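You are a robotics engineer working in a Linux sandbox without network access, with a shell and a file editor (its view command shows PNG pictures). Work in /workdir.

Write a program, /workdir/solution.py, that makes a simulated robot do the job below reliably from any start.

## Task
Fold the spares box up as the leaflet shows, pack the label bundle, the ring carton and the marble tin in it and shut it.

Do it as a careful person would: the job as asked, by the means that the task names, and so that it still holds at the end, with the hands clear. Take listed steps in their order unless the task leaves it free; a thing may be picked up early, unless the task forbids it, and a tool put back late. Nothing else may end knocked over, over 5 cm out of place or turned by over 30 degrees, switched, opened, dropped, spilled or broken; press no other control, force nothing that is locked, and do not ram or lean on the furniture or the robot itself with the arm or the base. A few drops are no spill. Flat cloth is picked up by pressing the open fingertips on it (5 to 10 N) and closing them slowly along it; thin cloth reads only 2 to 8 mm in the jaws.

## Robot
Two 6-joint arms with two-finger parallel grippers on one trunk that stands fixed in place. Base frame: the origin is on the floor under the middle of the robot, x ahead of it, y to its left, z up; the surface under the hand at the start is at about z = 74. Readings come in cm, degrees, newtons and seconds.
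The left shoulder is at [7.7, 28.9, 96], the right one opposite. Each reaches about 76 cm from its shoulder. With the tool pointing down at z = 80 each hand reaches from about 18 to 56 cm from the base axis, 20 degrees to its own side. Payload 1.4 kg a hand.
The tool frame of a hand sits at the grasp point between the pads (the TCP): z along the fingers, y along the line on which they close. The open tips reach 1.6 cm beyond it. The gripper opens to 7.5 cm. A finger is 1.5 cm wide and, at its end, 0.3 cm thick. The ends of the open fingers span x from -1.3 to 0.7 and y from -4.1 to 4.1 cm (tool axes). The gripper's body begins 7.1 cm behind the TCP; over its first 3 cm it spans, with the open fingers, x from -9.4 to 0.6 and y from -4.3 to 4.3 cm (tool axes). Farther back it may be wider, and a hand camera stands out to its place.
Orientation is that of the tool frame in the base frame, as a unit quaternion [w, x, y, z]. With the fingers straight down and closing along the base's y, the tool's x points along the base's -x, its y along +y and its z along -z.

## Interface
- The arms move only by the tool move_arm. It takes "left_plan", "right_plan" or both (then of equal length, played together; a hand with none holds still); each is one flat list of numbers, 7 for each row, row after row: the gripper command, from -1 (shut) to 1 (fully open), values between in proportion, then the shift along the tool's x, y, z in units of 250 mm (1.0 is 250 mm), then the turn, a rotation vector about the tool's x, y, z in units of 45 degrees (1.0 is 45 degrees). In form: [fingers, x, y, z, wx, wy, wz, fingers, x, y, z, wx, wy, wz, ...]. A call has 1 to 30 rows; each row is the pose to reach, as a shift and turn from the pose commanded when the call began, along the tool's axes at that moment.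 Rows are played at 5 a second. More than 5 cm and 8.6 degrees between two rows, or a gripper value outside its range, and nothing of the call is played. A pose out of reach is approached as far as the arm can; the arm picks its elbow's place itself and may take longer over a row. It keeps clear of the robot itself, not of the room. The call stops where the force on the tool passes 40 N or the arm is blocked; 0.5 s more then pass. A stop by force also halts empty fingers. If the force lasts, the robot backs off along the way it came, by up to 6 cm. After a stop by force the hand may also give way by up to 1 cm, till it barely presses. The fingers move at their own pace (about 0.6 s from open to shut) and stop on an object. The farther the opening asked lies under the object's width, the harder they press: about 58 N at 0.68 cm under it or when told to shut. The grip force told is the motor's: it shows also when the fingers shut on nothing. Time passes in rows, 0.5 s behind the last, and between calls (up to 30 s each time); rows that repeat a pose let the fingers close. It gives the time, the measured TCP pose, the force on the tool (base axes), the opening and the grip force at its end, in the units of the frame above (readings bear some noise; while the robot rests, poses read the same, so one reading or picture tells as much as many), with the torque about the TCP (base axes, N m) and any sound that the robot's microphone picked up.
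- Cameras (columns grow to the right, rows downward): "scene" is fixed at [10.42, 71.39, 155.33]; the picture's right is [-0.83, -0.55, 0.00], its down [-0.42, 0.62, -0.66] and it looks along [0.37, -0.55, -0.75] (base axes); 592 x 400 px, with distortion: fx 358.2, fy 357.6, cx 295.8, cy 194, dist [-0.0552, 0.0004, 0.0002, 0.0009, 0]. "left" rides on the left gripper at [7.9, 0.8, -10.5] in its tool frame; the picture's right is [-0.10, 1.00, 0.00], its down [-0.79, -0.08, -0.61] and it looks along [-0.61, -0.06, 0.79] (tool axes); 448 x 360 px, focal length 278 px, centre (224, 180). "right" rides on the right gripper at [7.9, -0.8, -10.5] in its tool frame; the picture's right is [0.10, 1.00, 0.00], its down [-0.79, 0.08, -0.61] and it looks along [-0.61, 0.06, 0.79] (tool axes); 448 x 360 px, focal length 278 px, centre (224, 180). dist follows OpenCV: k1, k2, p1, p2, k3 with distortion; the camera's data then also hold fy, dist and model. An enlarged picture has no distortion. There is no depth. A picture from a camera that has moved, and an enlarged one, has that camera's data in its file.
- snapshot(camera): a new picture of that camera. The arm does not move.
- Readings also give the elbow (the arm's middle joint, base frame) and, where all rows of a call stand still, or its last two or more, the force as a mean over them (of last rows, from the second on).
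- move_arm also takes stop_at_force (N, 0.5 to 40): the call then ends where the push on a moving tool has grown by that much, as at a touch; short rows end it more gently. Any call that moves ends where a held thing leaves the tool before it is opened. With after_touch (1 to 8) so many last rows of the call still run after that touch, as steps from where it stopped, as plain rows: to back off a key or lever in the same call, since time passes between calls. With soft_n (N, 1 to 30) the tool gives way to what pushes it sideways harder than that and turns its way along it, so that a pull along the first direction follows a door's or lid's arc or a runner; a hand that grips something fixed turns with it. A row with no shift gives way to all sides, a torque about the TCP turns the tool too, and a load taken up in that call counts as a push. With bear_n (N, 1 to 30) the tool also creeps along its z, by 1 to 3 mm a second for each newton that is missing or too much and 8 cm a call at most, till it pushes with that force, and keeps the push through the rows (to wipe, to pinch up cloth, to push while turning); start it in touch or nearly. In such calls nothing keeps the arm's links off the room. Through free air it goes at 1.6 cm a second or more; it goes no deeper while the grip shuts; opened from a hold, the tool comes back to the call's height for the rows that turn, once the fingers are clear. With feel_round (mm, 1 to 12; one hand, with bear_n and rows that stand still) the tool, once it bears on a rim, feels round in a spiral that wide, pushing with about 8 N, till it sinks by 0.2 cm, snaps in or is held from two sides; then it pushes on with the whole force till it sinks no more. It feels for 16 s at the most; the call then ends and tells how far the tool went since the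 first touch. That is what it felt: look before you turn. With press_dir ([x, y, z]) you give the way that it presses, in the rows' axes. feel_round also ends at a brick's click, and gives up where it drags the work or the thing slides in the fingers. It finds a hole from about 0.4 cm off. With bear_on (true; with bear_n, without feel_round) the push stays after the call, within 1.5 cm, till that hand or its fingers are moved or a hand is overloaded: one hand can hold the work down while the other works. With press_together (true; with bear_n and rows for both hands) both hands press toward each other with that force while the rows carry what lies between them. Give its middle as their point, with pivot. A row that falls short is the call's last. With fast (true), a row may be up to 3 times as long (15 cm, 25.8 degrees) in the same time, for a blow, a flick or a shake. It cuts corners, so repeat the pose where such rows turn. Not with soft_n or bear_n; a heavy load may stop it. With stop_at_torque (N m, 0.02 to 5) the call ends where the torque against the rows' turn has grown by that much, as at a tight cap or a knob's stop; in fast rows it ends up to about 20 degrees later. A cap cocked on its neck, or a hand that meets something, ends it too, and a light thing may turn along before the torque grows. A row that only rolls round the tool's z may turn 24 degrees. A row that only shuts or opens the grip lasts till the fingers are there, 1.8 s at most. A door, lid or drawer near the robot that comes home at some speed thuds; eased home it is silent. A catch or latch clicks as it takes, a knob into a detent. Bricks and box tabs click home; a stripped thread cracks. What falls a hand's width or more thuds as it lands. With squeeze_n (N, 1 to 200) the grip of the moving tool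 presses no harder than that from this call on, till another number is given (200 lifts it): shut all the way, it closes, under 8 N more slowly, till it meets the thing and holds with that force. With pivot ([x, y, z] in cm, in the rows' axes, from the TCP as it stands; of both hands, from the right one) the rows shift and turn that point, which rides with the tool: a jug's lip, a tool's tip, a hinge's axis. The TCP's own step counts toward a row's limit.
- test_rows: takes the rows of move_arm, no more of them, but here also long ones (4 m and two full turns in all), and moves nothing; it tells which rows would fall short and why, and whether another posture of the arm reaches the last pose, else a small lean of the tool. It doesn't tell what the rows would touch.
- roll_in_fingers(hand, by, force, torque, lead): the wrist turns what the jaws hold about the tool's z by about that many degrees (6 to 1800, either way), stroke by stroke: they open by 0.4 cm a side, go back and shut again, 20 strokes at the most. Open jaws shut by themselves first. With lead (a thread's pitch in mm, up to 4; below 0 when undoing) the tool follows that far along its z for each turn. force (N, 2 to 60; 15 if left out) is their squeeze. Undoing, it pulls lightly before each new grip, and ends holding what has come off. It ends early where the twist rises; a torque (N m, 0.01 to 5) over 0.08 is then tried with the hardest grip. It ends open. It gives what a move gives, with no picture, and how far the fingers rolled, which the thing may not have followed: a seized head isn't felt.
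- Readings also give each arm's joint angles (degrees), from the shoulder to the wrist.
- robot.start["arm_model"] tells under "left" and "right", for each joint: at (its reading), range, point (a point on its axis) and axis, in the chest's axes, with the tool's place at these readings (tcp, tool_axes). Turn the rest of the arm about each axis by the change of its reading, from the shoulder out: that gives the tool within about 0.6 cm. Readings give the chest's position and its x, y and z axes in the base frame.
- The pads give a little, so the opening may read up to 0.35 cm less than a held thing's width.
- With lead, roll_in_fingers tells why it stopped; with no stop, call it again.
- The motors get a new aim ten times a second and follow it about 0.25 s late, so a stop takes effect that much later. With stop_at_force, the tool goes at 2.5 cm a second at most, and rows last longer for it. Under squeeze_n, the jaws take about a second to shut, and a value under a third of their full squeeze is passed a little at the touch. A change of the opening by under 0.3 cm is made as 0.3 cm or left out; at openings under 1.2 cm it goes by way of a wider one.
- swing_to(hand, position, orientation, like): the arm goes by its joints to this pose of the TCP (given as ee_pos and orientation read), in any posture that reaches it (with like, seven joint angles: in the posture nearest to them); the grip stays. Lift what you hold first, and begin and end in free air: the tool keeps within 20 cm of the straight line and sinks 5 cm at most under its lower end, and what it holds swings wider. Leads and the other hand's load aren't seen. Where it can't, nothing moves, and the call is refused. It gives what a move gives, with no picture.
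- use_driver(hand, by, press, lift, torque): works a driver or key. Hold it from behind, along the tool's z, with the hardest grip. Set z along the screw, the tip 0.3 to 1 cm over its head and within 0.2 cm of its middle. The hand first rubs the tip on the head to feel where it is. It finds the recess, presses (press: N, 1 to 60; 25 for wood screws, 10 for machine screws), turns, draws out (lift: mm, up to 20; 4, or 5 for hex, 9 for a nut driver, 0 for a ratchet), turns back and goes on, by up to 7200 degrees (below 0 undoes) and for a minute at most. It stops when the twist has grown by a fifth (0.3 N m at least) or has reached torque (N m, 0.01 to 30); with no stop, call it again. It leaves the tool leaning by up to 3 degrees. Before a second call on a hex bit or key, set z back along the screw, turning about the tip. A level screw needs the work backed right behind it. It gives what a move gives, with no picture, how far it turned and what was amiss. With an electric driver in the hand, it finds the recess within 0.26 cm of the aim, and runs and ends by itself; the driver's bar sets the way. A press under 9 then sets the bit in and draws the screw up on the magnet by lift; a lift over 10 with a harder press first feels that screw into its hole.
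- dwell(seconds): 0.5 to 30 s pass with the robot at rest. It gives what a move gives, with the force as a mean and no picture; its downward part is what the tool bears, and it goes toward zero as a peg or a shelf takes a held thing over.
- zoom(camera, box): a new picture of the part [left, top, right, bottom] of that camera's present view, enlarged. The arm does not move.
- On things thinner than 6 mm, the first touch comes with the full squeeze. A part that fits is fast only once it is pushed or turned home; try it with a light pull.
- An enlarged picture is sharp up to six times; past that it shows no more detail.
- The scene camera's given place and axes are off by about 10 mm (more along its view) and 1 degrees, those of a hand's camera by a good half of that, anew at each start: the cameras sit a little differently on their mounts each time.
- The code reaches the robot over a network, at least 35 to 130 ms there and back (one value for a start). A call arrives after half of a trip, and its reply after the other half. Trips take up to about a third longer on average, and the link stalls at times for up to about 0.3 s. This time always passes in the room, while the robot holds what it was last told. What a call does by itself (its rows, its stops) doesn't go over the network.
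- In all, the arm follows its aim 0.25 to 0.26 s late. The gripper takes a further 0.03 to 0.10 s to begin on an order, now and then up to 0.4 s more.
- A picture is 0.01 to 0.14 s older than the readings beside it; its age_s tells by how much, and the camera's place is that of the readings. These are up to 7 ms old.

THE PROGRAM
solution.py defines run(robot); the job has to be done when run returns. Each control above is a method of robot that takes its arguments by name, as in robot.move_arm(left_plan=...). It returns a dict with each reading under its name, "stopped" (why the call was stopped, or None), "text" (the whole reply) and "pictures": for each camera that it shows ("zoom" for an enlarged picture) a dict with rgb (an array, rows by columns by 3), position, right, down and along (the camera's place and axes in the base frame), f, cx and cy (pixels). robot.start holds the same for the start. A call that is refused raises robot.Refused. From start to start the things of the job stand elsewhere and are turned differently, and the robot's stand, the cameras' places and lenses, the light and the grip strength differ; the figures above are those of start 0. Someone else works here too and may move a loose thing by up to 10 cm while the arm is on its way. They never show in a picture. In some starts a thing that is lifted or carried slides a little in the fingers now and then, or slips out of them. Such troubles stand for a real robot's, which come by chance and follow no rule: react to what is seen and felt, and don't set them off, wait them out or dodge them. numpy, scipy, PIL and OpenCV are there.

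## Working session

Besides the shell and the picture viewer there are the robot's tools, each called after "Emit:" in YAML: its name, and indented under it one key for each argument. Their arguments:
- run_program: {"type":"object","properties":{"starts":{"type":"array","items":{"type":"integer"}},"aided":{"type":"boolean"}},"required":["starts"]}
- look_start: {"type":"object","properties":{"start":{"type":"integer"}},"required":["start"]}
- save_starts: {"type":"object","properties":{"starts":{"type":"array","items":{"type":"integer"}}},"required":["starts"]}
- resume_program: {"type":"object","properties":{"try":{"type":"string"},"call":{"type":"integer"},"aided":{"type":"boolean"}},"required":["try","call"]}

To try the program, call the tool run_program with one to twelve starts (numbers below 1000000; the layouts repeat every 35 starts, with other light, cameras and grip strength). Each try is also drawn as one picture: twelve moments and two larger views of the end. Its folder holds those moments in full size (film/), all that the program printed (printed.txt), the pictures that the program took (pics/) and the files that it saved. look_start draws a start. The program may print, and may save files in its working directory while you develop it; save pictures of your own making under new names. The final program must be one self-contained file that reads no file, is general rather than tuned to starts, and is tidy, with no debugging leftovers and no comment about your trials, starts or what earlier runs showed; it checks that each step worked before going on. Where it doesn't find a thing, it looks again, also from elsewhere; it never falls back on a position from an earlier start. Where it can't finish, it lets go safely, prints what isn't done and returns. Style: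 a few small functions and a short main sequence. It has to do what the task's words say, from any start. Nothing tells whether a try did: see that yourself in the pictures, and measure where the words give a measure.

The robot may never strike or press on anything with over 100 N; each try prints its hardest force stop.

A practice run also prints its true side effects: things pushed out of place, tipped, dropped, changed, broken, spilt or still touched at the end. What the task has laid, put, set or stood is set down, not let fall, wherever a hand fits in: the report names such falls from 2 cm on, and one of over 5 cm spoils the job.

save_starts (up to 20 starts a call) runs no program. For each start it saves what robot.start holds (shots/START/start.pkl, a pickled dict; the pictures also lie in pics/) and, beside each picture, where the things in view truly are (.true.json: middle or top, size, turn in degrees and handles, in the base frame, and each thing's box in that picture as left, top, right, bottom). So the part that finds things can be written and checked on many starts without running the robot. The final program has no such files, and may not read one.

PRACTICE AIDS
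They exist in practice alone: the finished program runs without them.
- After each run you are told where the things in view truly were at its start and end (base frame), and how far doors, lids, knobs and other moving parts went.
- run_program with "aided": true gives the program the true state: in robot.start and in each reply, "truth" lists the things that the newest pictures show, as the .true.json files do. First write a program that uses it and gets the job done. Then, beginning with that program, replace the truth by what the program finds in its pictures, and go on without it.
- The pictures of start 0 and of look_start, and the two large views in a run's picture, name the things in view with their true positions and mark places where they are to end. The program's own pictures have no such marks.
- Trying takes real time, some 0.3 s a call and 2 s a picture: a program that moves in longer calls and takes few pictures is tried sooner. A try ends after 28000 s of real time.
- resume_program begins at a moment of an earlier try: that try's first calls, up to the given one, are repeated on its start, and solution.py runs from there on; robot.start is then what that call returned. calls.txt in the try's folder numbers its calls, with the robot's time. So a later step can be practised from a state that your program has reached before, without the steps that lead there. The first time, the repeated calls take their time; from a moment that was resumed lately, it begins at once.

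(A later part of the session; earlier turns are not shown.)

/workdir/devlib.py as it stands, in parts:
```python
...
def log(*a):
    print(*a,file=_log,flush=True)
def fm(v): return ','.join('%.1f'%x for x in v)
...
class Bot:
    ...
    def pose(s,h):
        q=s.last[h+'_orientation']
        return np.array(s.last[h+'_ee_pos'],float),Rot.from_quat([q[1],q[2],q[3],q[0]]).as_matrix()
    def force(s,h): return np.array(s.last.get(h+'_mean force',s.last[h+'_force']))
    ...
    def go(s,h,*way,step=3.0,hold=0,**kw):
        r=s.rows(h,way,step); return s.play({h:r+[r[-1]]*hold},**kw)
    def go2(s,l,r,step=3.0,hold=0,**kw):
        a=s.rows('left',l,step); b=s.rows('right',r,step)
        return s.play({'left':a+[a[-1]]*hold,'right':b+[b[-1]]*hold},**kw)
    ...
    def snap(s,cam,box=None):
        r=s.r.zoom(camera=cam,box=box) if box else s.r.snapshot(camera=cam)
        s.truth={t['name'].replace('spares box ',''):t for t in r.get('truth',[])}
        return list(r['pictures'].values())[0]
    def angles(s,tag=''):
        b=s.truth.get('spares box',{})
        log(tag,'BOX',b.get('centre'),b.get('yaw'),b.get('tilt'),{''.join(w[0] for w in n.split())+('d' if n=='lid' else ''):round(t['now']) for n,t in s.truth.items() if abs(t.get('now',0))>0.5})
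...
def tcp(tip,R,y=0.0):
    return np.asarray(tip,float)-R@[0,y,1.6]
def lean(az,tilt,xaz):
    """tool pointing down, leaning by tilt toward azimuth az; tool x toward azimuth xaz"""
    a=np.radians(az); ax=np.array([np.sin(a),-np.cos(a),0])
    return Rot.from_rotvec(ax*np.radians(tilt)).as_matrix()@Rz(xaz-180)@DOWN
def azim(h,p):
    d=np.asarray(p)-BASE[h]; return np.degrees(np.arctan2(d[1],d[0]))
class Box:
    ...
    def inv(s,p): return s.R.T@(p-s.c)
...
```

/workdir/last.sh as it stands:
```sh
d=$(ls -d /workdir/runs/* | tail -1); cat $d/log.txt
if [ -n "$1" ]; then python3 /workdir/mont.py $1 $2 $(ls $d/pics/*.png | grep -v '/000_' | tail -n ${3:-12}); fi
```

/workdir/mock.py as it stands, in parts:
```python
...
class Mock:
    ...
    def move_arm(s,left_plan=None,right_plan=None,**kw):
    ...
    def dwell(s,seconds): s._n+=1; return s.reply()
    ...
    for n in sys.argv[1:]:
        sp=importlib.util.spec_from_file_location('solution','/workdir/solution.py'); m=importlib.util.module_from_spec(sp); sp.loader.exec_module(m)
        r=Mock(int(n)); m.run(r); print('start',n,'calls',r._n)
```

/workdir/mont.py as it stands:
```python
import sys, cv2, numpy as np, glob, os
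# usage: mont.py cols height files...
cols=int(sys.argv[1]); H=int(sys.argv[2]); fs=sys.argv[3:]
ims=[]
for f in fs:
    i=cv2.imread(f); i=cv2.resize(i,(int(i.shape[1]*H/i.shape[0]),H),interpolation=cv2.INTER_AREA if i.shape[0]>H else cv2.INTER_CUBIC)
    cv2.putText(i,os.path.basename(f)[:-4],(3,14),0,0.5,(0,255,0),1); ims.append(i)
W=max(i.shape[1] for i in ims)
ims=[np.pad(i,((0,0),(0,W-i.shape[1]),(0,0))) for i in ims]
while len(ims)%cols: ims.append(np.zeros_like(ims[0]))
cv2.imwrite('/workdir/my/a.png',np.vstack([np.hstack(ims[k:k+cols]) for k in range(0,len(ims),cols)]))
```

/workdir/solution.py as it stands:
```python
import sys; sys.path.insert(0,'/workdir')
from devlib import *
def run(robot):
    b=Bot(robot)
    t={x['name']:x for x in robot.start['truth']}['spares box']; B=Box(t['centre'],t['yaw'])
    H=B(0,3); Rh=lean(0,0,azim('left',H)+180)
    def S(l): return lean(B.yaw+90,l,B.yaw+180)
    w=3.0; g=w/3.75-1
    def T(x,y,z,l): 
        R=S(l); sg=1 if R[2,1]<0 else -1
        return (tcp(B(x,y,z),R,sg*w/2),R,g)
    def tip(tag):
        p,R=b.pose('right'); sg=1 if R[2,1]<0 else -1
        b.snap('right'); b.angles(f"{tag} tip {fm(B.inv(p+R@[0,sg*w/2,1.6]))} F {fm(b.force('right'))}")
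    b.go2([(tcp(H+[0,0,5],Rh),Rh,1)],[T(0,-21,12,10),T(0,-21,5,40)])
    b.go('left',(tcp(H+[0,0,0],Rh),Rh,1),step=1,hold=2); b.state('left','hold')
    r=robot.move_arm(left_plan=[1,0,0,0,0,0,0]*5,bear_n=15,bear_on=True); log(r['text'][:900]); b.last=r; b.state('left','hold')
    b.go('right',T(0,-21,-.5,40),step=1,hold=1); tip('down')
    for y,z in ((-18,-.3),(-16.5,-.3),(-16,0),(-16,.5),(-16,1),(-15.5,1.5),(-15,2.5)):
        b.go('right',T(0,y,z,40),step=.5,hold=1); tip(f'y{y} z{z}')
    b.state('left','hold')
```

```bash
cd /workdir; ./last.sh 4 270 8
```

```text
hold l e 0.4,-0.5,1.0 r -0.3,-1.2,0.2 F -0.3,-0.6,1.3 w 7.5
t: 6.6
left_ee_pos: [39.0, 6.02, 76.05]
left_orientation: [0.009, 0.306, 0.952, -0.003]
left_force: [-1.5, 3.4, 11.5]
left_mean force: [-1.33, 0.85, 6.26]
left_still pressing with: 15
left_moment: [-0.22, 0.21, 0.0]
left_gripper_width: 7.5
left_grasp_force: 0.1
left_joint angles: [35.9, 51.6, 0.0, 81.3, 46.1, 90.0, 0.4]
left_elbow: [24.4, 16.68, 112.42]
right_ee_pos: [39.74, -17.46, 81.58]
right_orientation: [0.0, -0.017, 0.942, 0.335]
right_force: [0.0, -0.6, 2.9]
right_mean force: [0.7, 0.24, 0.95]
right_moment: [-0.05, 0.02, -0.04]
right_gripper_width: 3.0
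right_grasp_force: 0.1
right_joint angles: [3.3, 37.2, 0.0, 103.4, 37.7, 51.0, 1.9]
right_elbow: [23.9, -29.0, 117.0]
left joints allow a turn about the tool's z of: [120.0, -120.0]
chest position: [-0.0, 0.01, 96.0]
chest axes: [[1.0, 0.0, 0.0001], [0.0, 1.0, 0.0], [-0.0001, 0.0, 1.0]]
hold l e 0.4,-0.5,0.5 r -0.6,-0.9,0.2 F -1.3,0.8,6.3 w 7.5
down tip 0.5,-21.1,0.3 F -0.2,-0.7,3.2 BOX [38.7, 3.5, 74.1] 2.0 0 {}
y-18 z-0.3 tip 0.7,-19.9,0.4 F 2.9,-8.4,7.5 BOX [38.7, 3.5, 74.1] 2.0 0 {}
y-16.5 z-0.3 tip 1.0,-18.2,0.5 F 0.7,-7.5,5.5 BOX [38.7, 3.5, 74.1] 2.0 0 {}
y-16 z0 tip 1.0,-18.1,0.5 F 2.3,-7.6,6.5 BOX [38.7, 3.5, 74.1] 2.0 0 {}
y-16 z0.5 tip 1.0,-18.1,0.6 F 1.9,-10.1,5.7 BOX [38.7, 3.5, 74.1] 2.0 0 {}
y-16 z1 tip 0.8,-18.1,0.6 F 3.5,-8.0,3.3 BOX [38.7, 3.5, 74.1] 2.0 0 {}
y-15.5 z1.5 tip 0.8,-18.0,0.6 F 2.6,-8.8,2.7 BOX [38.7, 3.5, 74.1] 2.0 0 {}
y-15 z2.5 tip 0.6,-18.0,0.7 F 3.1,-8.7,-0.2 BOX [38.7, 3.6, 74.1] 2.0 0 {}
hold l e 0.4,-0.5,0.4 r -1.2,-0.3,0.0 F -3.0,3.3,16.3 w 7.47
```

```bash
cd /workdir; python3 - <<'E'
s=open('solution.py').read()
s=s.replace("((-18,-.3),(-16.5,-.3),(-16,0),(-16,.5),(-16,1),(-15.5,1.5),(-15,2.5))","((-16.5,0),(-15,2.5),(-15,3),(-15,3.5),(-15,4),(-15,4.5),(-15,5),(-15,6),(-16,6),(-18,6))").replace("log(r['text'][:900]); ","")
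open('solution.py','w').write(s)
E
python3 mock.py 13
```

```text
start 13 calls 25
```

Emit:
run_program:
  starts: [13]
  aided: true

```text
start 13: the program ran to its end; ended at 25 s after 25 calls; force stops 0; side effects: sp box is still touched; picture: runs/020_start13/film.png
truly, at the start (base frame, cm): spares box middle [38.7, 3.5, 74.1], turned 2.0 degrees; label bundle middle [53.8, -29.9, 74.9], turned -55.0 degrees; spares box inside top [38.7, 3.7, 74.3], turned 2.0 degrees; ring carton middle [40.6, -26.4, 75.0], turned 0.0 degrees; marble tin middle [29.0, -20.8, 75.0], turned -78.0 degrees; spares box left side middle [25.9, 3.0, 74.1], turned to 0.0 degrees (shut 90.0, open 0.0); spares box left back ear middle [25.6, 13.5, 74.1], turned to 0.0 degrees (shut 90.0, open 0.0); spares box left front ear middle [26.3, -7.5, 74.1], turned to -0.0 degrees (shut 90.0, open 0.0); spares box back wall middle [38.3, 14.1, 74.1], turned to -0.0 degrees (shut 90.0, open 0.0); spares box front wall middle [39.1, -7.1, 74.1], turned to -0.0 degrees (shut 90.0, open 0.0); spares box wall top middle [39.3, -10.1, 74.1], turned to -0.0 degrees (shut 90.0, open 0.0); spindle gear middle [38.9, -38.5, 77.5], turned -90.0 degrees; spares box left lid wing middle [26.2, 24.0, 74.1], turned to 0.0 degrees (shut 90.0, open 0.0); spares box inner wall middle [39.4, -13.0, 74.1], turned to -0.0 degrees (shut 90.0, open 0.0); spares box lid middle [38.0, 24.1, 74.1], turned to 0.0 degrees (shut 90.0, open 0.0); big gear middle [29.4, -46.5, 77.0], turned -90.0 degrees
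truly, at the end (base frame, cm): spares box middle [38.7, 3.5, 74.1], turned 2.0 degrees; label bundle middle [53.8, -29.9, 74.9], turned -55.0 degrees; spares box inside top [38.7, 3.7, 74.3], turned 2.0 degrees; ring carton middle [40.6, -26.4, 75.0], turned 0.0 degrees; marble tin middle [29.0, -20.8, 75.0], turned -78.0 degrees; spares box inner wall middle [39.4, -13.0, 74.2], turned to -0.0 degrees (shut 90.0, open 0.0); spares box wall top middle [39.3, -10.1, 74.2], turned to -0.0 degrees (shut 90.0, open 0.0); spares box back wall middle [38.3, 14.1, 74.1], turned to 0.0 degrees (shut 90.0, open 0.0); spares box front wall middle [39.1, -7.1, 74.2], turned to 0.0 degrees (shut 90.0, open 0.0); spares box right side middle [51.6, 4.0, 74.1], turned to 0.0 degrees (shut 90.0, open 0.0); spares box left side middle [25.9, 3.0, 74.1], turned to 0.0 degrees (shut 90.0, open 0.0); spares box right back ear middle [51.1, 14.5, 74.1], turned to 0.0 degrees (shut 90.0, open 0.0); spares box left front ear middle [26.4, -7.5, 74.2], turned to -0.0 degrees (shut 90.0, open 0.0); spares box left back ear middle [25.6, 13.5, 74.1], turned to 0.0 degrees (shut 90.0, open 0.0); spares box right front ear middle [51.9, -6.5, 74.2], turned to -0.0 degrees (shut 90.0, open 0.0); spares box lid middle [38.0, 24.1, 74.1], turned to -0.0 degrees (shut 90.0, open 0.0)
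truly, parts that move: spares box left side turns from 90 (shut) to 0 (open) degrees: 0 at the start, 0 to 0 on the way, 0 at the end; spares box left back ear turns from 90 (shut) to 0 (open) degrees: 0 at the start, 0 to 0 on the way, 0 at the end; spares box left front ear turns from 90 (shut) to 0 (open) degrees: -0 at the start, -0 to -0 on the way, -0 at the end; spares box back wall turns from 90 (shut) to 0 (open) degrees: -0 at the start, -0 to -0 on the way, 0 at the end; spares box front wall turns from 90 (shut) to 0 (open) degrees: -0 at the start, -0 to -0 on the way, 0 at the end; spares box wall top turns from 90 (shut) to 0 (open) degrees: -0 at the start, -0 to -0 on the way, -0 at the end; spares box left lid wing turns from 90 (shut) to 0 (open) degrees: 0 at the start, 0 to 0 on the way, 0 at the end; spares box inner wall turns from 90 (shut) to 0 (open) degrees: -0 at the start, -0 to -0 on the way, -0 at the end
```

```bash
cd /workdir; ./last.sh 4 270 8
```

```text
hold l e 0.4,-0.5,1.0 r -0.3,-1.2,0.2 F -0.3,-0.6,1.3 w 7.5
hold l e 0.4,-0.5,0.5 r -0.6,-0.9,0.2 F -1.3,0.8,6.3 w 7.5
down tip 0.5,-21.1,0.3 F -0.9,-0.5,3.2 BOX [38.7, 3.5, 74.1] 2.0 0 {}
y-16.5 z0 tip 0.9,-18.2,0.5 F 1.9,-7.2,5.7 BOX [38.7, 3.5, 74.1] 2.0 0 {}
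y-15 z2.5 tip 0.6,-18.0,0.7 F 3.3,-8.6,-1.7 BOX [38.7, 3.5, 74.1] 2.0 0 {}
y-15 z3 tip -0.2,-15.5,2.0 F 3.9,0.2,-1.5 BOX [38.7, 3.5, 74.1] 2.0 0 {}
y-15 z3.5 tip -0.1,-15.3,2.5 F 1.6,-1.0,-0.8 BOX [38.7, 3.5, 74.1] 2.0 0 {}
y-15 z4 tip -0.2,-15.4,2.8 F 1.8,0.0,-2.5 BOX [38.7, 3.5, 74.1] 2.0 0 {}
y-15 z4.5 tip -0.3,-15.4,3.3 F 1.3,0.0,-1.6 BOX [38.7, 3.5, 74.1] 2.0 0 {}
y-15 z5 tip -0.3,-15.4,3.8 F 0.5,-0.4,-1.0 BOX [38.7, 3.5, 74.1] 2.0 0 {}
y-15 z6 tip -0.5,-15.5,4.7 F -0.6,-0.7,-2.1 BOX [38.7, 3.5, 74.1] 2.0 0 {}
y-16 z6 tip -0.6,-16.1,4.8 F -0.2,1.0,-1.8 BOX [38.7, 3.5, 74.1] 2.0 0 {}
y-18 z6 tip -0.7,-18.1,4.8 F -0.3,1.0,-2.0 BOX [38.7, 3.5, 74.1] 2.0 0 {}
hold l e 0.4,-0.6,0.4 r -1.3,-0.4,0.0 F -1.8,2.3,15.3 w 7.47
```

```bash
cd /workdir; cat > solution.py <<'E'
import sys; sys.path.insert(0,'/workdir')
from devlib import *
def run(robot):
    b=Bot(robot)
    t={x['name']:x for x in robot.start['truth']}['spares box']; B=Box(t['centre'],t['yaw'])
    H=B(0,3); Rh=lean(0,0,azim('left',H)+180)
    def S(l): return lean(B.yaw+90,l,B.yaw+180)
    w=5.0; g=w/3.75-1
    def T(x,y,z,l): 
        R=S(l); sg=1 if R[2,1]<0 else -1
        return (tcp(B(x,y,z),R,sg*w/2),R,g)
    def tip(tag):
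        p,R=b.pose('right'); sg=1 if R[2,1]<0 else -1
        tr={t['name'].replace('spares box ',''):t for t in b.last.get('truth',[])}
        a=tr.get('front wall',{}).get('now',-99)
        log(f"{tag} tip {fm(B.inv(p+R@[0,sg*w/2,1.6]))} F {fm(b.force('right'))} a {a}",tr.get('inner wall',{}).get('centre'))
        return a
    b.go2([(tcp(H+[0,0,5],Rh),Rh,1)],[T(0,-20.5,12,10),T(0,-20.5,5,20)])
    b.go('left',(tcp(H+[0,0,0],Rh),Rh,1),step=1,hold=2)
    r=robot.move_arm(left_plan=[1,0,0,0,0,0,0]*5,bear_n=15,bear_on=True); b.last=r
    for l in (25,15,8):
        b.go('right',T(0,-20,4,l)); b.go('right',T(0,-20,-.5,l),step=1,hold=1); b.snap('right'); tip(f'down {l}')
        for y,z in ((-16.5,0),(-16,1),(-16,1.5),(-16,2),(-16,2.5),(-16,3),(-16,4)):
            b.go('right',T(0,y,z,l),step=.5,hold=1); a=tip(f'y{y} z{z}')
        b.snap('right'); b.angles()
        if b.truth['front wall']['now']>3: break
    b.go('right',T(0,-22,4,l)); b.snap('right'); b.angles('released')
E
python3 mock.py 13
```

```text
start 13 calls 38
```

Emit:
run_program:
  starts: [13]
  aided: true

```text
start 13: the program ran to its end; ended at 46 s after 38 calls; force stops 0; side effects: sp box is still touched; picture: runs/021_start13/film.png
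truly, at the start (base frame, cm): spares box middle [38.7, 3.5, 74.1], turned 2.0 degrees; label bundle middle [53.8, -29.9, 74.9], turned -55.0 degrees; spares box inside top [38.7, 3.7, 74.3], turned 2.0 degrees; ring carton middle [40.6, -26.4, 75.0], turned 0.0 degrees; marble tin middle [29.0, -20.8, 75.0], turned -78.0 degrees; spares box left side middle [25.9, 3.0, 74.1], turned to 0.0 degrees (shut 90.0, open 0.0); spares box left back ear middle [25.6, 13.5, 74.1], turned to 0.0 degrees (shut 90.0, open 0.0); spares box left front ear middle [26.3, -7.5, 74.1], turned to -0.0 degrees (shut 90.0, open 0.0); spares box back wall middle [38.3, 14.1, 74.1], turned to -0.0 degrees (shut 90.0, open 0.0); spares box front wall middle [39.1, -7.1, 74.1], turned to -0.0 degrees (shut 90.0, open 0.0); spares box wall top middle [39.3, -10.1, 74.1], turned to -0.0 degrees (shut 90.0, open 0.0); spindle gear middle [38.9, -38.5, 77.5], turned -90.0 degrees; spares box left lid wing middle [26.2, 24.0, 74.1], turned to 0.0 degrees (shut 90.0, open 0.0); spares box inner wall middle [39.4, -13.0, 74.1], turned to -0.0 degrees (shut 90.0, open 0.0); spares box lid middle [38.0, 24.1, 74.1], turned to 0.0 degrees (shut 90.0, open 0.0); big gear middle [29.4, -46.5, 77.0], turned -90.0 degrees
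truly, at the end (base frame, cm): spares box middle [38.7, 3.5, 74.1], turned 2.0 degrees; label bundle middle [53.8, -29.9, 74.9], turned -55.0 degrees; spares box inside top [38.7, 3.7, 74.3], turned 2.0 degrees; ring carton middle [40.6, -26.4, 75.0], turned 0.0 degrees; marble tin middle [29.0, -20.8, 75.0], turned -78.0 degrees; spares box inner wall middle [39.4, -13.0, 74.1], turned to 0.0 degrees (shut 90.0, open 0.0); spares box wall top middle [39.3, -10.1, 74.1], turned to -0.0 degrees (shut 90.0, open 0.0); spares box back wall middle [38.3, 14.1, 74.1], turned to 0.0 degrees (shut 90.0, open 0.0); spares box front wall middle [39.2, -7.1, 74.1], turned to 0.0 degrees (shut 90.0, open 0.0); spares box right side middle [51.6, 4.0, 74.2], turned to 0.0 degrees (shut 90.0, open 0.0); spares box left side middle [25.9, 3.0, 74.2], turned to 0.0 degrees (shut 90.0, open 0.0); spares box right back ear middle [51.1, 14.5, 74.2], turned to 0.0 degrees (shut 90.0, open 0.0); spares box left back ear middle [25.6, 13.5, 74.2], turned to 0.0 degrees (shut 90.0, open 0.0); spares box left front ear middle [26.4, -7.5, 74.2], turned to 0.0 degrees (shut 90.0, open 0.0); spares box right front ear middle [51.9, -6.5, 74.2], turned to 0.0 degrees (shut 90.0, open 0.0); spares box lid middle [38.0, 24.1, 74.1], turned to -0.0 degrees (shut 90.0, open 0.0)
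truly, parts that move: spares box left side turns from 90 (shut) to 0 (open) degrees: 0 at the start, 0 to 0 on the way, 0 at the end; spares box left back ear turns from 90 (shut) to 0 (open) degrees: 0 at the start, 0 to 0 on the way, 0 at the end; spares box left front ear turns from 90 (shut) to 0 (open) degrees: -0 at the start, -0 to -0 on the way, 0 at the end; spares box back wall turns from 90 (shut) to 0 (open) degrees: -0 at the start, -0 to -0 on the way, 0 at the end; spares box front wall turns from 90 (shut) to 0 (open) degrees: -0 at the start, -0 to -0 on the way, 0 at the end; spares box wall top turns from 90 (shut) to 0 (open) degrees: -0 at the start, -0 to -0 on the way, -0 at the end; spares box left lid wing turns from 90 (shut) to 0 (open) degrees: 0 at the start, 0 to 0 on the way, 0 at the end; spares box inner wall turns from 90 (shut) to 0 (open) degrees: -0 at the start, -0 to -0 on the way, 0 at the end
```

```bash
cd /workdir; ./last.sh 4 270 8
```

```text
down 25 tip 0.4,-20.0,0.2 F 0.2,-0.4,3.6 a -0.0 [39.4, -13.0, 74.1]
y-16.5 z0 tip 0.1,-17.9,0.3 F -2.1,-3.6,2.7 a -0.0 [39.4, -13.0, 74.1]
y-16 z1 tip 0.1,-17.8,0.4 F -0.1,-4.5,-0.8 a 0.0 [39.4, -13.0, 74.2]
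y-16 z1.5 tip -0.5,-17.8,0.5 F -0.9,-4.0,-0.9 a 0.0 [39.4, -13.0, 74.2]
y-16 z2 tip -0.7,-17.8,0.6 F -1.7,-3.1,0.0 a -0.0 [39.4, -13.0, 74.1]
y-16 z2.5 tip -0.8,-16.7,1.1 F -0.1,-0.2,-2.3 a -0.0 [39.4, -13.0, 74.1]
y-16 z3 tip -0.6,-16.7,1.7 F 0.2,-0.9,-2.1 a -0.0 [39.4, -13.0, 74.1]
y-16 z4 tip -0.6,-16.6,2.7 F -0.2,0.3,-1.9 a -0.0 [39.4, -13.0, 74.1]
 BOX [38.7, 3.5, 74.1] 2.0 0 {}
down 15 tip 0.3,-19.4,0.2 F 0.0,0.3,0.4 a -0.0 [39.4, -13.0, 74.1]
y-16.5 z0 tip 0.1,-17.8,0.2 F -2.3,-4.6,0.6 a 0.0 [39.4, -13.0, 74.2]
y-16 z1 tip -0.3,-16.7,0.7 F -2.4,-1.0,-0.3 a 0.0 [39.4, -13.0, 74.2]
y-16 z1.5 tip -0.4,-16.7,0.8 F -0.3,-0.3,-1.3 a 0.0 [39.4, -13.0, 74.2]
y-16 z2 tip -0.5,-16.7,0.9 F -0.6,0.7,-1.1 a 0.0 [39.4, -13.0, 74.2]
y-16 z2.5 tip -0.7,-16.8,1.1 F -1.1,-1.0,-2.0 a 0.0 [39.4, -13.0, 74.2]
y-16 z3 tip -0.6,-16.7,1.7 F 0.8,0.0,-2.2 a 0.0 [39.4, -13.0, 74.2]
y-16 z4 tip -0.5,-16.7,2.7 F 0.4,0.7,-2.0 a 0.0 [39.4, -13.0, 74.2]
 BOX [38.7, 3.5, 74.1] 2.0 0 {}
down 8 tip 0.4,-19.6,0.4 F -0.3,-0.5,1.5 a 0.0 [39.4, -13.0, 74.1]
y-16.5 z0 tip 0.2,-16.6,0.5 F -2.8,-2.5,0.5 a 0.0 [39.4, -13.0, 74.1]
y-16 z1 tip -0.0,-16.3,1.0 F -2.6,-2.0,0.2 a 0.0 [39.4, -13.0, 74.1]
y-16 z1.5 tip -0.2,-16.4,1.2 F -1.5,-1.8,-0.6 a 0.0 [39.4, -13.0, 74.1]
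y-16 z2 tip -0.3,-16.4,1.4 F -1.1,-2.2,-1.2 a 0.0 [39.4, -13.0, 74.1]
y-16 z2.5 tip -0.5,-16.5,1.5 F -0.2,-0.7,-2.1 a 0.0 [39.4, -13.0, 74.1]
y-16 z3 tip -0.7,-16.5,1.7 F 0.6,-0.3,-2.2 a 0.0 [39.4, -13.0, 74.1]
y-16 z4 tip -0.7,-16.4,2.8 F 0.3,-0.7,-2.2 a 0.0 [39.4, -13.0, 74.1]
 BOX [38.7, 3.5, 74.1] 2.0 0 {}
released BOX [38.7, 3.5, 74.1] 2.0 0 {}
```

```bash
cd /workdir; cat >> devlib.py <<'E'
def tru(b):
    return {t['name'].replace('spares box ',''):t for t in b.last.get('truth',[])}
def angs(b):
    T=tru(b); x=T.get('spares box',{})
    return f"{x.get('centre')} {x.get('yaw')} {x.get('tilt')} "+' '.join(''.join(w[0] for w in n.split())+('d' if n=='lid' else '')+'=%g'%t['now'] for n,t in T.items() if abs(t.get('now',0))>0.4)
def press(b,h,n):
    r=b.r.move_arm(**{h+'_plan':[b.g[h],0,0,0,0,0,0]*4},bear_n=n,bear_on=True); b.last=r
E
cat > solution.py <<'E'
import sys; sys.path.insert(0,'/workdir')
from devlib import *
def run(robot):
    b=Bot(robot)
    B=Box((39.7,8.1),-3)
    H=B(3,5); Rh=lean(0,0,azim('left',H)+180)
    def S(l): return lean(B.yaw,l,B.yaw-90)
    def T(x,y,z,l):
        R=S(l); return (tcp(B(x,y,z),R,0),R,-1)
    def tip(tag):
        p,R=b.pose('right')
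        log(f"{tag} tip {fm(B.inv(p+R@[0,0,1.6]))} F {fm(b.force('right'))}",angs(b))
    b.go2([(tcp(H+[0,0,8],Rh),Rh,1)],[T(-17,-5,12,10),T(-17,-5,5,20)])
    b.go('left',(tcp(H+[0,0,0],Rh),Rh,1),step=1,hold=2); press(b,'left',15)
    b.go('right',T(-17,-5,-4,20)); b.snap('right'); b.last['truth']=list(b.truth.values()); tip('under')
    def arc(a,r=4.3,off=0.3): 
        a=np.radians(a); return T(-10.15-r*np.cos(a)-off*np.sin(a),-5,r*np.sin(a)-off*np.cos(a),20)
    b.go('right',T(-14,-5,-3,20),step=1,hold=1); tip('in')
    for z in (-2,-1,0,1,2,3,4):
        b.go('right',T(-13.5,-5,z,20),step=1,hold=1); tip(f'z{z}')
    b.snap('right'); b.angles()
    b.go('right',T(-17,-5,3,20),step=1,hold=1); tip('off')
    for x in (-12,-10,-8,-6,-4):
        b.go('right',T(x,-5,3.5,20),step=1,hold=1); tip(f'x{x}')
        b.go('right',T(-17,-5,3.5,20),step=2,hold=1); tip('  off')
    b.snap('right'); b.angles()
    b.last=robot.dwell(seconds=20); tip('later')
E
python3 mock.py 14
```

```text
call 1 chest right 11.9 20 wrist [12.  3. 95.]
call 4 chest right 11.9 2 wrist [12.  3. 86.]
call 6 chest right 12.5 0 wrist [12.  3. 87.]
call 15 chest right 11.9 4 wrist [12.  3. 93.]
call 16 chest right 12.6 0 wrist [13.  3. 93.]
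call 17 chest right 11.9 3 wrist [12.  3. 94.]
call 18 chest right 12.7 0 wrist [13.  3. 94.]
call 19 chest right 11.9 4 wrist [12.  3. 94.]
call 20 chest right 12.7 0 wrist [13.  3. 94.]
call 21 chest right 11.9 5 wrist [12.  3. 94.]
call 22 chest right 12.6 0 wrist [13.  3. 94.]
call 22 hands 1.4 12 cam body
call 23 chest right 11.9 6 wrist [12.  3. 94.]
call 24 chest right 12.7 0 wrist [13.  3. 94.]
call 24 hands 1.2 12 cam body
call 25 hands 1.4 0 cam body
call 25 chest right 11.9 7 wrist [12.  3. 94.]
start 14 calls 27
```

```bash
cd /workdir; sed -i "s/Rh=lean(0,0,azim('left',H)+180)/Rh=lean(0,0,azim('left',H)+150)/; s/def S(l): return lean(B.yaw,l,B.yaw-90)/def S(l): return lean(B.yaw,l-9,B.yaw-90)/; s/for x in (-12,-10,-8,-6,-4)/for x in (-12,-10.5,-9,-7.5,-6,-4.5)/" solution.py; python3 mock.py 14
```

```text
start 14 calls 29
```

Emit:
resume_program:
  try: "runs/013_start14"
  call: 11
  aided: true

```text
start 14: the program ran to its end; ended at 83 s after 29 calls; force stops 0; side effects: sp box is still touched; sp box back is still touched; picture: runs/022_start14/film.png
truly, at the start (base frame, cm): spares box middle [43.5, 12.6, 74.1], turned -3.0 degrees; label bundle middle [59.5, -14.6, 74.9], turned 75.0 degrees; spares box inside top [43.5, 12.8, 74.3], turned -3.0 degrees; ring carton middle [45.4, -14.7, 75.0], turned 28.0 degrees; marble tin middle [40.1, -25.0, 75.0], turned -162.0 degrees; spares box left side middle [30.7, 13.3, 74.1], turned to 0.0 degrees (shut 90.0, open 0.0); spares box left back ear middle [31.3, 23.8, 74.1], turned to 0.0 degrees (shut 90.0, open 0.0); spares box left front ear middle [30.1, 2.8, 74.1], turned to -0.0 degrees (shut 90.0, open 0.0); spares box back wall middle [44.1, 23.2, 74.1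], turned to -0.0 degrees (shut 90.0, open 0.0); big gear middle [39.4, -36.5, 77.0], turned -90.0 degrees; spares box front wall middle [42.9, 2.0, 74.1], turned to -0.0 degrees (shut 90.0, open 0.0); spares box wall top middle [42.7, -0.9, 74.1], turned to -0.0 degrees (shut 90.0, open 0.0); spares box left lid wing middle [33.0, 34.2, 74.1], turned to 0.0 degrees (shut 90.0, open 0.0); gear guard middle [40.4, -61.0, 75.2], turned -90.0 degrees; spares box inner wall middle [42.5, -3.9, 74.1], turned to -0.0 degrees (shut 90.0, open 0.0); spares box lid middle [44.7, 33.2, 74.1], turned to 0.0 degrees (shut 90.0, open 0.0)
truly, at the end (base frame, cm): spares box middle [40.3, 7.9, 74.1], turned -2.0 degrees; label bundle middle [59.5, -14.6, 74.9], turned 75.0 degrees; spares box inside top [40.3, 8.0, 74.3], turned -2.0 degrees; ring carton middle [45.3, -15.0, 75.0], turned 26.0 degrees; spares box back wall middle [40.7, 18.4, 74.1], turned to 0.0 degrees (shut 90.0, open 0.0); spares box left front ear middle [27.1, -2.2, 74.1], turned to 0.0 degrees (shut 90.0, open 0.0); spares box left side middle [27.5, 8.3, 74.1], turned to -0.0 degrees (shut 90.0, open 0.0); spares box right back ear middle [53.5, 17.9, 74.2], turned to 0.0 degrees (shut 90.0, open 0.0); spares box right side middle [53.1, 7.4, 74.2], turned to 0.0 degrees (shut 90.0, open 0.0); spares box lid middle [41.0, 28.5, 74.1], turned to -0.0 degrees (shut 90.0, open 0.0); spares box front wall middle [39.9, -2.7, 74.1], turned to -0.0 degrees (shut 90.0, open 0.0); spares box left back ear middle [27.9, 18.8, 74.1], turned to 0.0 degrees (shut 90.0, open 0.0); spares box right lid wing middle [52.8, 28.4, 74.2], turned to 0.0 degrees (shut 90.0, open 0.0); spares box right front ear middle [52.7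, -3.1, 74.2], turned to 0.0 degrees (shut 90.0, open 0.0); spares box wall top middle [39.8, -5.7, 74.1], turned to 0.0 degrees (shut 90.0, open 0.0); spares box inner wall middle [39.7, -8.6, 74.2], turned to 0.0 degrees (shut 90.0, open 0.0)
truly, parts that move: spares box left side turns from 90 (shut) to 0 (open) degrees: 0 at the start, -0.1 to 12.3 on the way, -0 at the end; spares box left back ear turns from 90 (shut) to 0 (open) degrees: 0 at the start, 0 to 0 on the way, 0 at the end; spares box left front ear turns from 90 (shut) to 0 (open) degrees: -0 at the start, -0 to -0 on the way, 0 at the end; spares box back wall turns from 90 (shut) to 0 (open) degrees: -0 at the start, -0 to -0 on the way, 0 at the end; spares box front wall turns from 90 (shut) to 0 (open) degrees: -0 at the start, -0 to -0 on the way, -0 at the end; spares box wall top turns from 90 (shut) to 0 (open) degrees: -0 at the start, -0 to -0 on the way, 0 at the end; spares box left lid wing turns from 90 (shut) to 0 (open) degrees: 0 at the start, 0 to 0 on the way, 0 at the end; spares box inner wall turns from 90 (shut) to 0 (open) degrees: -0 at the start, -0 to -0 on the way, 0 at the end
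```

```bash
cd /workdir; ./last.sh 4 270 8
```

```text
  SHORT ["right hand(row 14: the arm would meet the robot's body; short by 2.3 cm and 3.0 degrees)"]
under tip -16.8,-5.4,-3.9 F 0.0,-0.2,1.1 [39.8, 8.1, 74.1] -3.0 0 
in tip -16.1,-5.7,-3.7 F -6.9,-3.4,0.9 [40.1, 8.0, 74.1] -3.0 0 ls=1.1
z-2 tip -16.0,-5.8,-3.5 F -7.7,-1.5,-0.2 [40.2, 7.9, 74.1] -2.0 0 ls=2
z-1 tip -15.9,-5.9,-3.3 F -6.2,1.3,-2.8 [40.2, 7.9, 74.1] -2.0 0 ls=3.4
z0 tip -15.8,-6.0,-2.6 F -5.0,1.7,-3.4 [40.2, 7.9, 74.1] -2.0 0 ls=6.5
z1 tip -15.5,-6.2,-1.5 F -3.9,-0.5,-3.1 [40.3, 7.9, 74.1] -2.0 0 ls=6.4
z2 tip -15.4,-6.3,-0.9 F -2.9,0.1,-5.2 [40.3, 7.9, 74.1] -2.0 0 ls=11.7
z3 tip -15.3,-6.3,0.2 F -3.0,0.5,-5.0 [40.3, 7.9, 74.1] -2.0 0 ls=12.3
z4 tip -15.3,-6.3,1.1 F -3.3,0.1,-4.8 [40.3, 7.9, 74.1] -2.0 0 ls=12
 BOX [40.3, 7.9, 74.1] -2.0 0 {'ls': 12}
off tip -16.9,-5.5,1.5 F 1.5,2.4,-0.6 [40.3, 7.9, 74.1] -2.0 0 
x-12 tip -12.2,-5.1,2.8 F -1.9,-2.7,0.4 [40.3, 7.9, 74.1] -2.0 0 
  off tip -17.0,-5.4,2.0 F 2.3,2.6,-1.4 [40.3, 7.9, 74.1] -2.0 0 
x-10.5 tip -10.5,-5.1,3.3 F -2.1,-3.0,0.3 [40.3, 7.9, 74.1] -2.0 0 
  off tip -17.0,-5.6,1.9 F 1.2,3.1,-1.8 [40.3, 7.9, 74.1] -2.0 0 
x-9 tip -8.9,-4.9,3.4 F -2.7,-3.4,-0.2 [40.3, 7.9, 74.1] -2.0 0 
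  off tip -17.3,-5.5,1.9 F 0.8,2.5,-1.2 [40.3, 7.9, 74.1] -2.0 0 
x-7.5 tip -7.4,-4.9,3.4 F -2.5,-3.3,1.3 [40.3, 7.9, 74.1] -2.0 0 
  off tip -17.0,-5.5,1.9 F 1.9,3.9,-1.4 [40.3, 7.9, 74.1] -2.0 0 
x-6 tip -5.9,-5.1,3.5 F -2.9,-4.5,1.2 [40.3, 7.9, 74.1] -2.0 0 
  off tip -17.2,-5.5,1.8 F 1.7,3.2,-1.6 [40.3, 7.9, 74.1] -2.0 0 
x-4.5 tip -4.3,-5.1,3.6 F -3.5,-4.2,0.6 [40.3, 7.9, 74.1] -2.0 0 
  off tip -17.0,-5.6,1.8 F 0.6,2.8,-2.4 [40.3, 7.9, 74.1] -2.0 0 
 BOX [40.3, 7.9, 74.1] -2.0 0 {}
later tip -17.0,-5.7,1.9 F 1.1,2.8,-1.3 [40.3, 7.9, 74.1] -2.0 0 
```

```bash
cd /workdir; cat > solution.py <<'E'
import sys; sys.path.insert(0,'/workdir')
from devlib import *
def run(robot):
    b=Bot(robot)
    B=Box((39.7,8.1),-3)
    H=B(4,6); Rh=lean(0,0,azim('left',H)+150)
    def S(l): return lean(58,l,-32)
    def T(x,y,z,l):
        R=S(l); return (tcp(B(x,y,z),R,0),R,-1)
    def tip(tag):
        p,R=b.pose('right')
        log(f"{tag} tip {fm(B.inv(p+R@[0,0,1.6]))} F {fm(b.force('right'))}",angs(b))
    b.go2([(tcp(H+[0,0,8],Rh),Rh,1)],[T(-16,-3,12,10),T(-17,-1,5,55)])
    b.go('left',(tcp(H+[0,0,0],Rh),Rh,1),step=1,hold=2); press(b,'left',15)
    b.go('right',T(-17.5,-1,-3,55)); b.snap('right'); b.last['truth']=list(b.truth.values()); tip('under')
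    b.go('right',T(-13,1,-3,55),step=1,hold=1); tip('in')
    for z in (-1,1,3,4.5):
        b.go('right',T(-13,1,z,55),step=1,hold=1); tip(f'z{z}')
    b.snap('right'); b.angles()
    b.go('right',T(-13,1,0,55),step=1,hold=1); tip('back')
    for x,z in ((-12,4.5),(-10.5,4.5),(-9,4.5),(-7.5,4.5),(-6,4.5),(-4.5,4)):
        b.go('right',T(-13,1,3,55),T(x,1,z,55),step=1,hold=1); tip(f'x{x}')
        b.go('right',T(-13,1,3,55),T(-13,1,0,55),step=2,hold=1); tip('  off')
    b.snap('right'); b.angles()
    b.last=robot.dwell(seconds=20); tip('later')
E
python3 mock.py 14
```

```text
call 1 chest right 6.2 24 wrist [  6. -10.  94.]
call 4 chest right 5.8 2 wrist [  6. -11.  86.]
call 4 table right -1.5 2 body
call 6 chest right 6.5 0 wrist [  6. -10.  86.]
call 6 table right -1.5 5 body
call 7 table right -0.5 0 body
call 7 chest right 9.3 0 wrist [ 9. -8. 86.]
call 8 table right 1.5 0 body
call 8 chest right 9.3 0 wrist [ 9. -8. 88.]
call 9 chest right 9.3 0 wrist [ 9. -8. 90.]
call 10 chest right 9.3 0 wrist [ 9. -8. 92.]
call 12 chest right 9.3 0 wrist [ 9. -8. 92.]
call 12 table right 1.5 5 body
call 13 chest right 9.3 0 wrist [ 9. -8. 89.]
call 14 chest right 9.3 0 wrist [ 9. -8. 91.]
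call 14 table right 1.5 3 body
call 15 chest right 9.3 0 wrist [ 9. -8. 89.]
call 16 chest right 9.3 2 wrist [ 9. -8. 90.]
call 16 table right 1.5 4 body
call 17 chest right 9.3 0 wrist [ 9. -8. 89.]
call 18 chest right 9.3 2 wrist [ 9. -8. 91.]
call 18 table right 1.5 5 body
call 19 chest right 9.3 0 wrist [ 9. -8. 89.]
call 20 chest right 9.3 2 wrist [ 9. -8. 91.]
call 20 table right 1.5 5 body
call 21 chest right 9.3 0 wrist [ 9. -8. 89.]
call 22 chest right 9.3 4 wrist [ 9. -8. 90.]
call 22 table right 1.5 6 body
call 23 chest right 9.3 0 wrist [ 9. -8. 89.]
call 24 chest right 9.3 4 wrist [ 9. -8. 91.]
call 24 table right 1.5 7 body
start 14 calls 26
```

```bash
cd /workdir; python3 mont.py 3 400 shots/{1,5,8,13,14,16}/pics/000_scene.png; python3 - <<'E'
import pickle
t=pickle.load(open('runs/017_start17/tests.pkl','rb')); print(len(t)); print(t[0]); 
from collections import Counter
import re
print(Counter(re.sub(r'[\d.]+','#',x[-1])[:150] for x in t).most_common(12))
E
```

```text
330
('body', (array([34., 32., 88.]), array([[-1.00000000e+00,  7.96305857e-19, -1.29867929e-20],
       [ 9.80028113e-19,  1.00000000e+00, -1.82370389e-18],
       [-6.44092642e-21, -3.24155211e-18, -1.00000000e+00]])), (array([24.191387  ,  5.79146855, 75.53265581]), array([[-0.75219567, -0.51380658, -0.41255844],
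       [-0.39305171,  0.8523711 , -0.34492589],
       [ 0.52887809, -0.09729496, -0.8431024 ]])), 'every row is in reach')Traceback (most recent call last):
  File "<stdin>", line 5, in <module>
    self.update(iterable, **kwds)
    ~~~~~~~~~~~^^^^^^^^^^^^^^^^^^
    _count_elements(self, iterable)
    ~~~~~~~~~~~~~~~^^^^^^^^^^^^^^^^
  File "<stdin>", line 5, in <genexpr>
    return _compile(pattern, flags).sub(repl, string, count)
           ~~~~~~~~~~~~~~~~~~~~~~~~~~~~^^^^^^^^^^^^^^^^^^^^^
TypeError: expected string or bytes-like object, got 'int'
```

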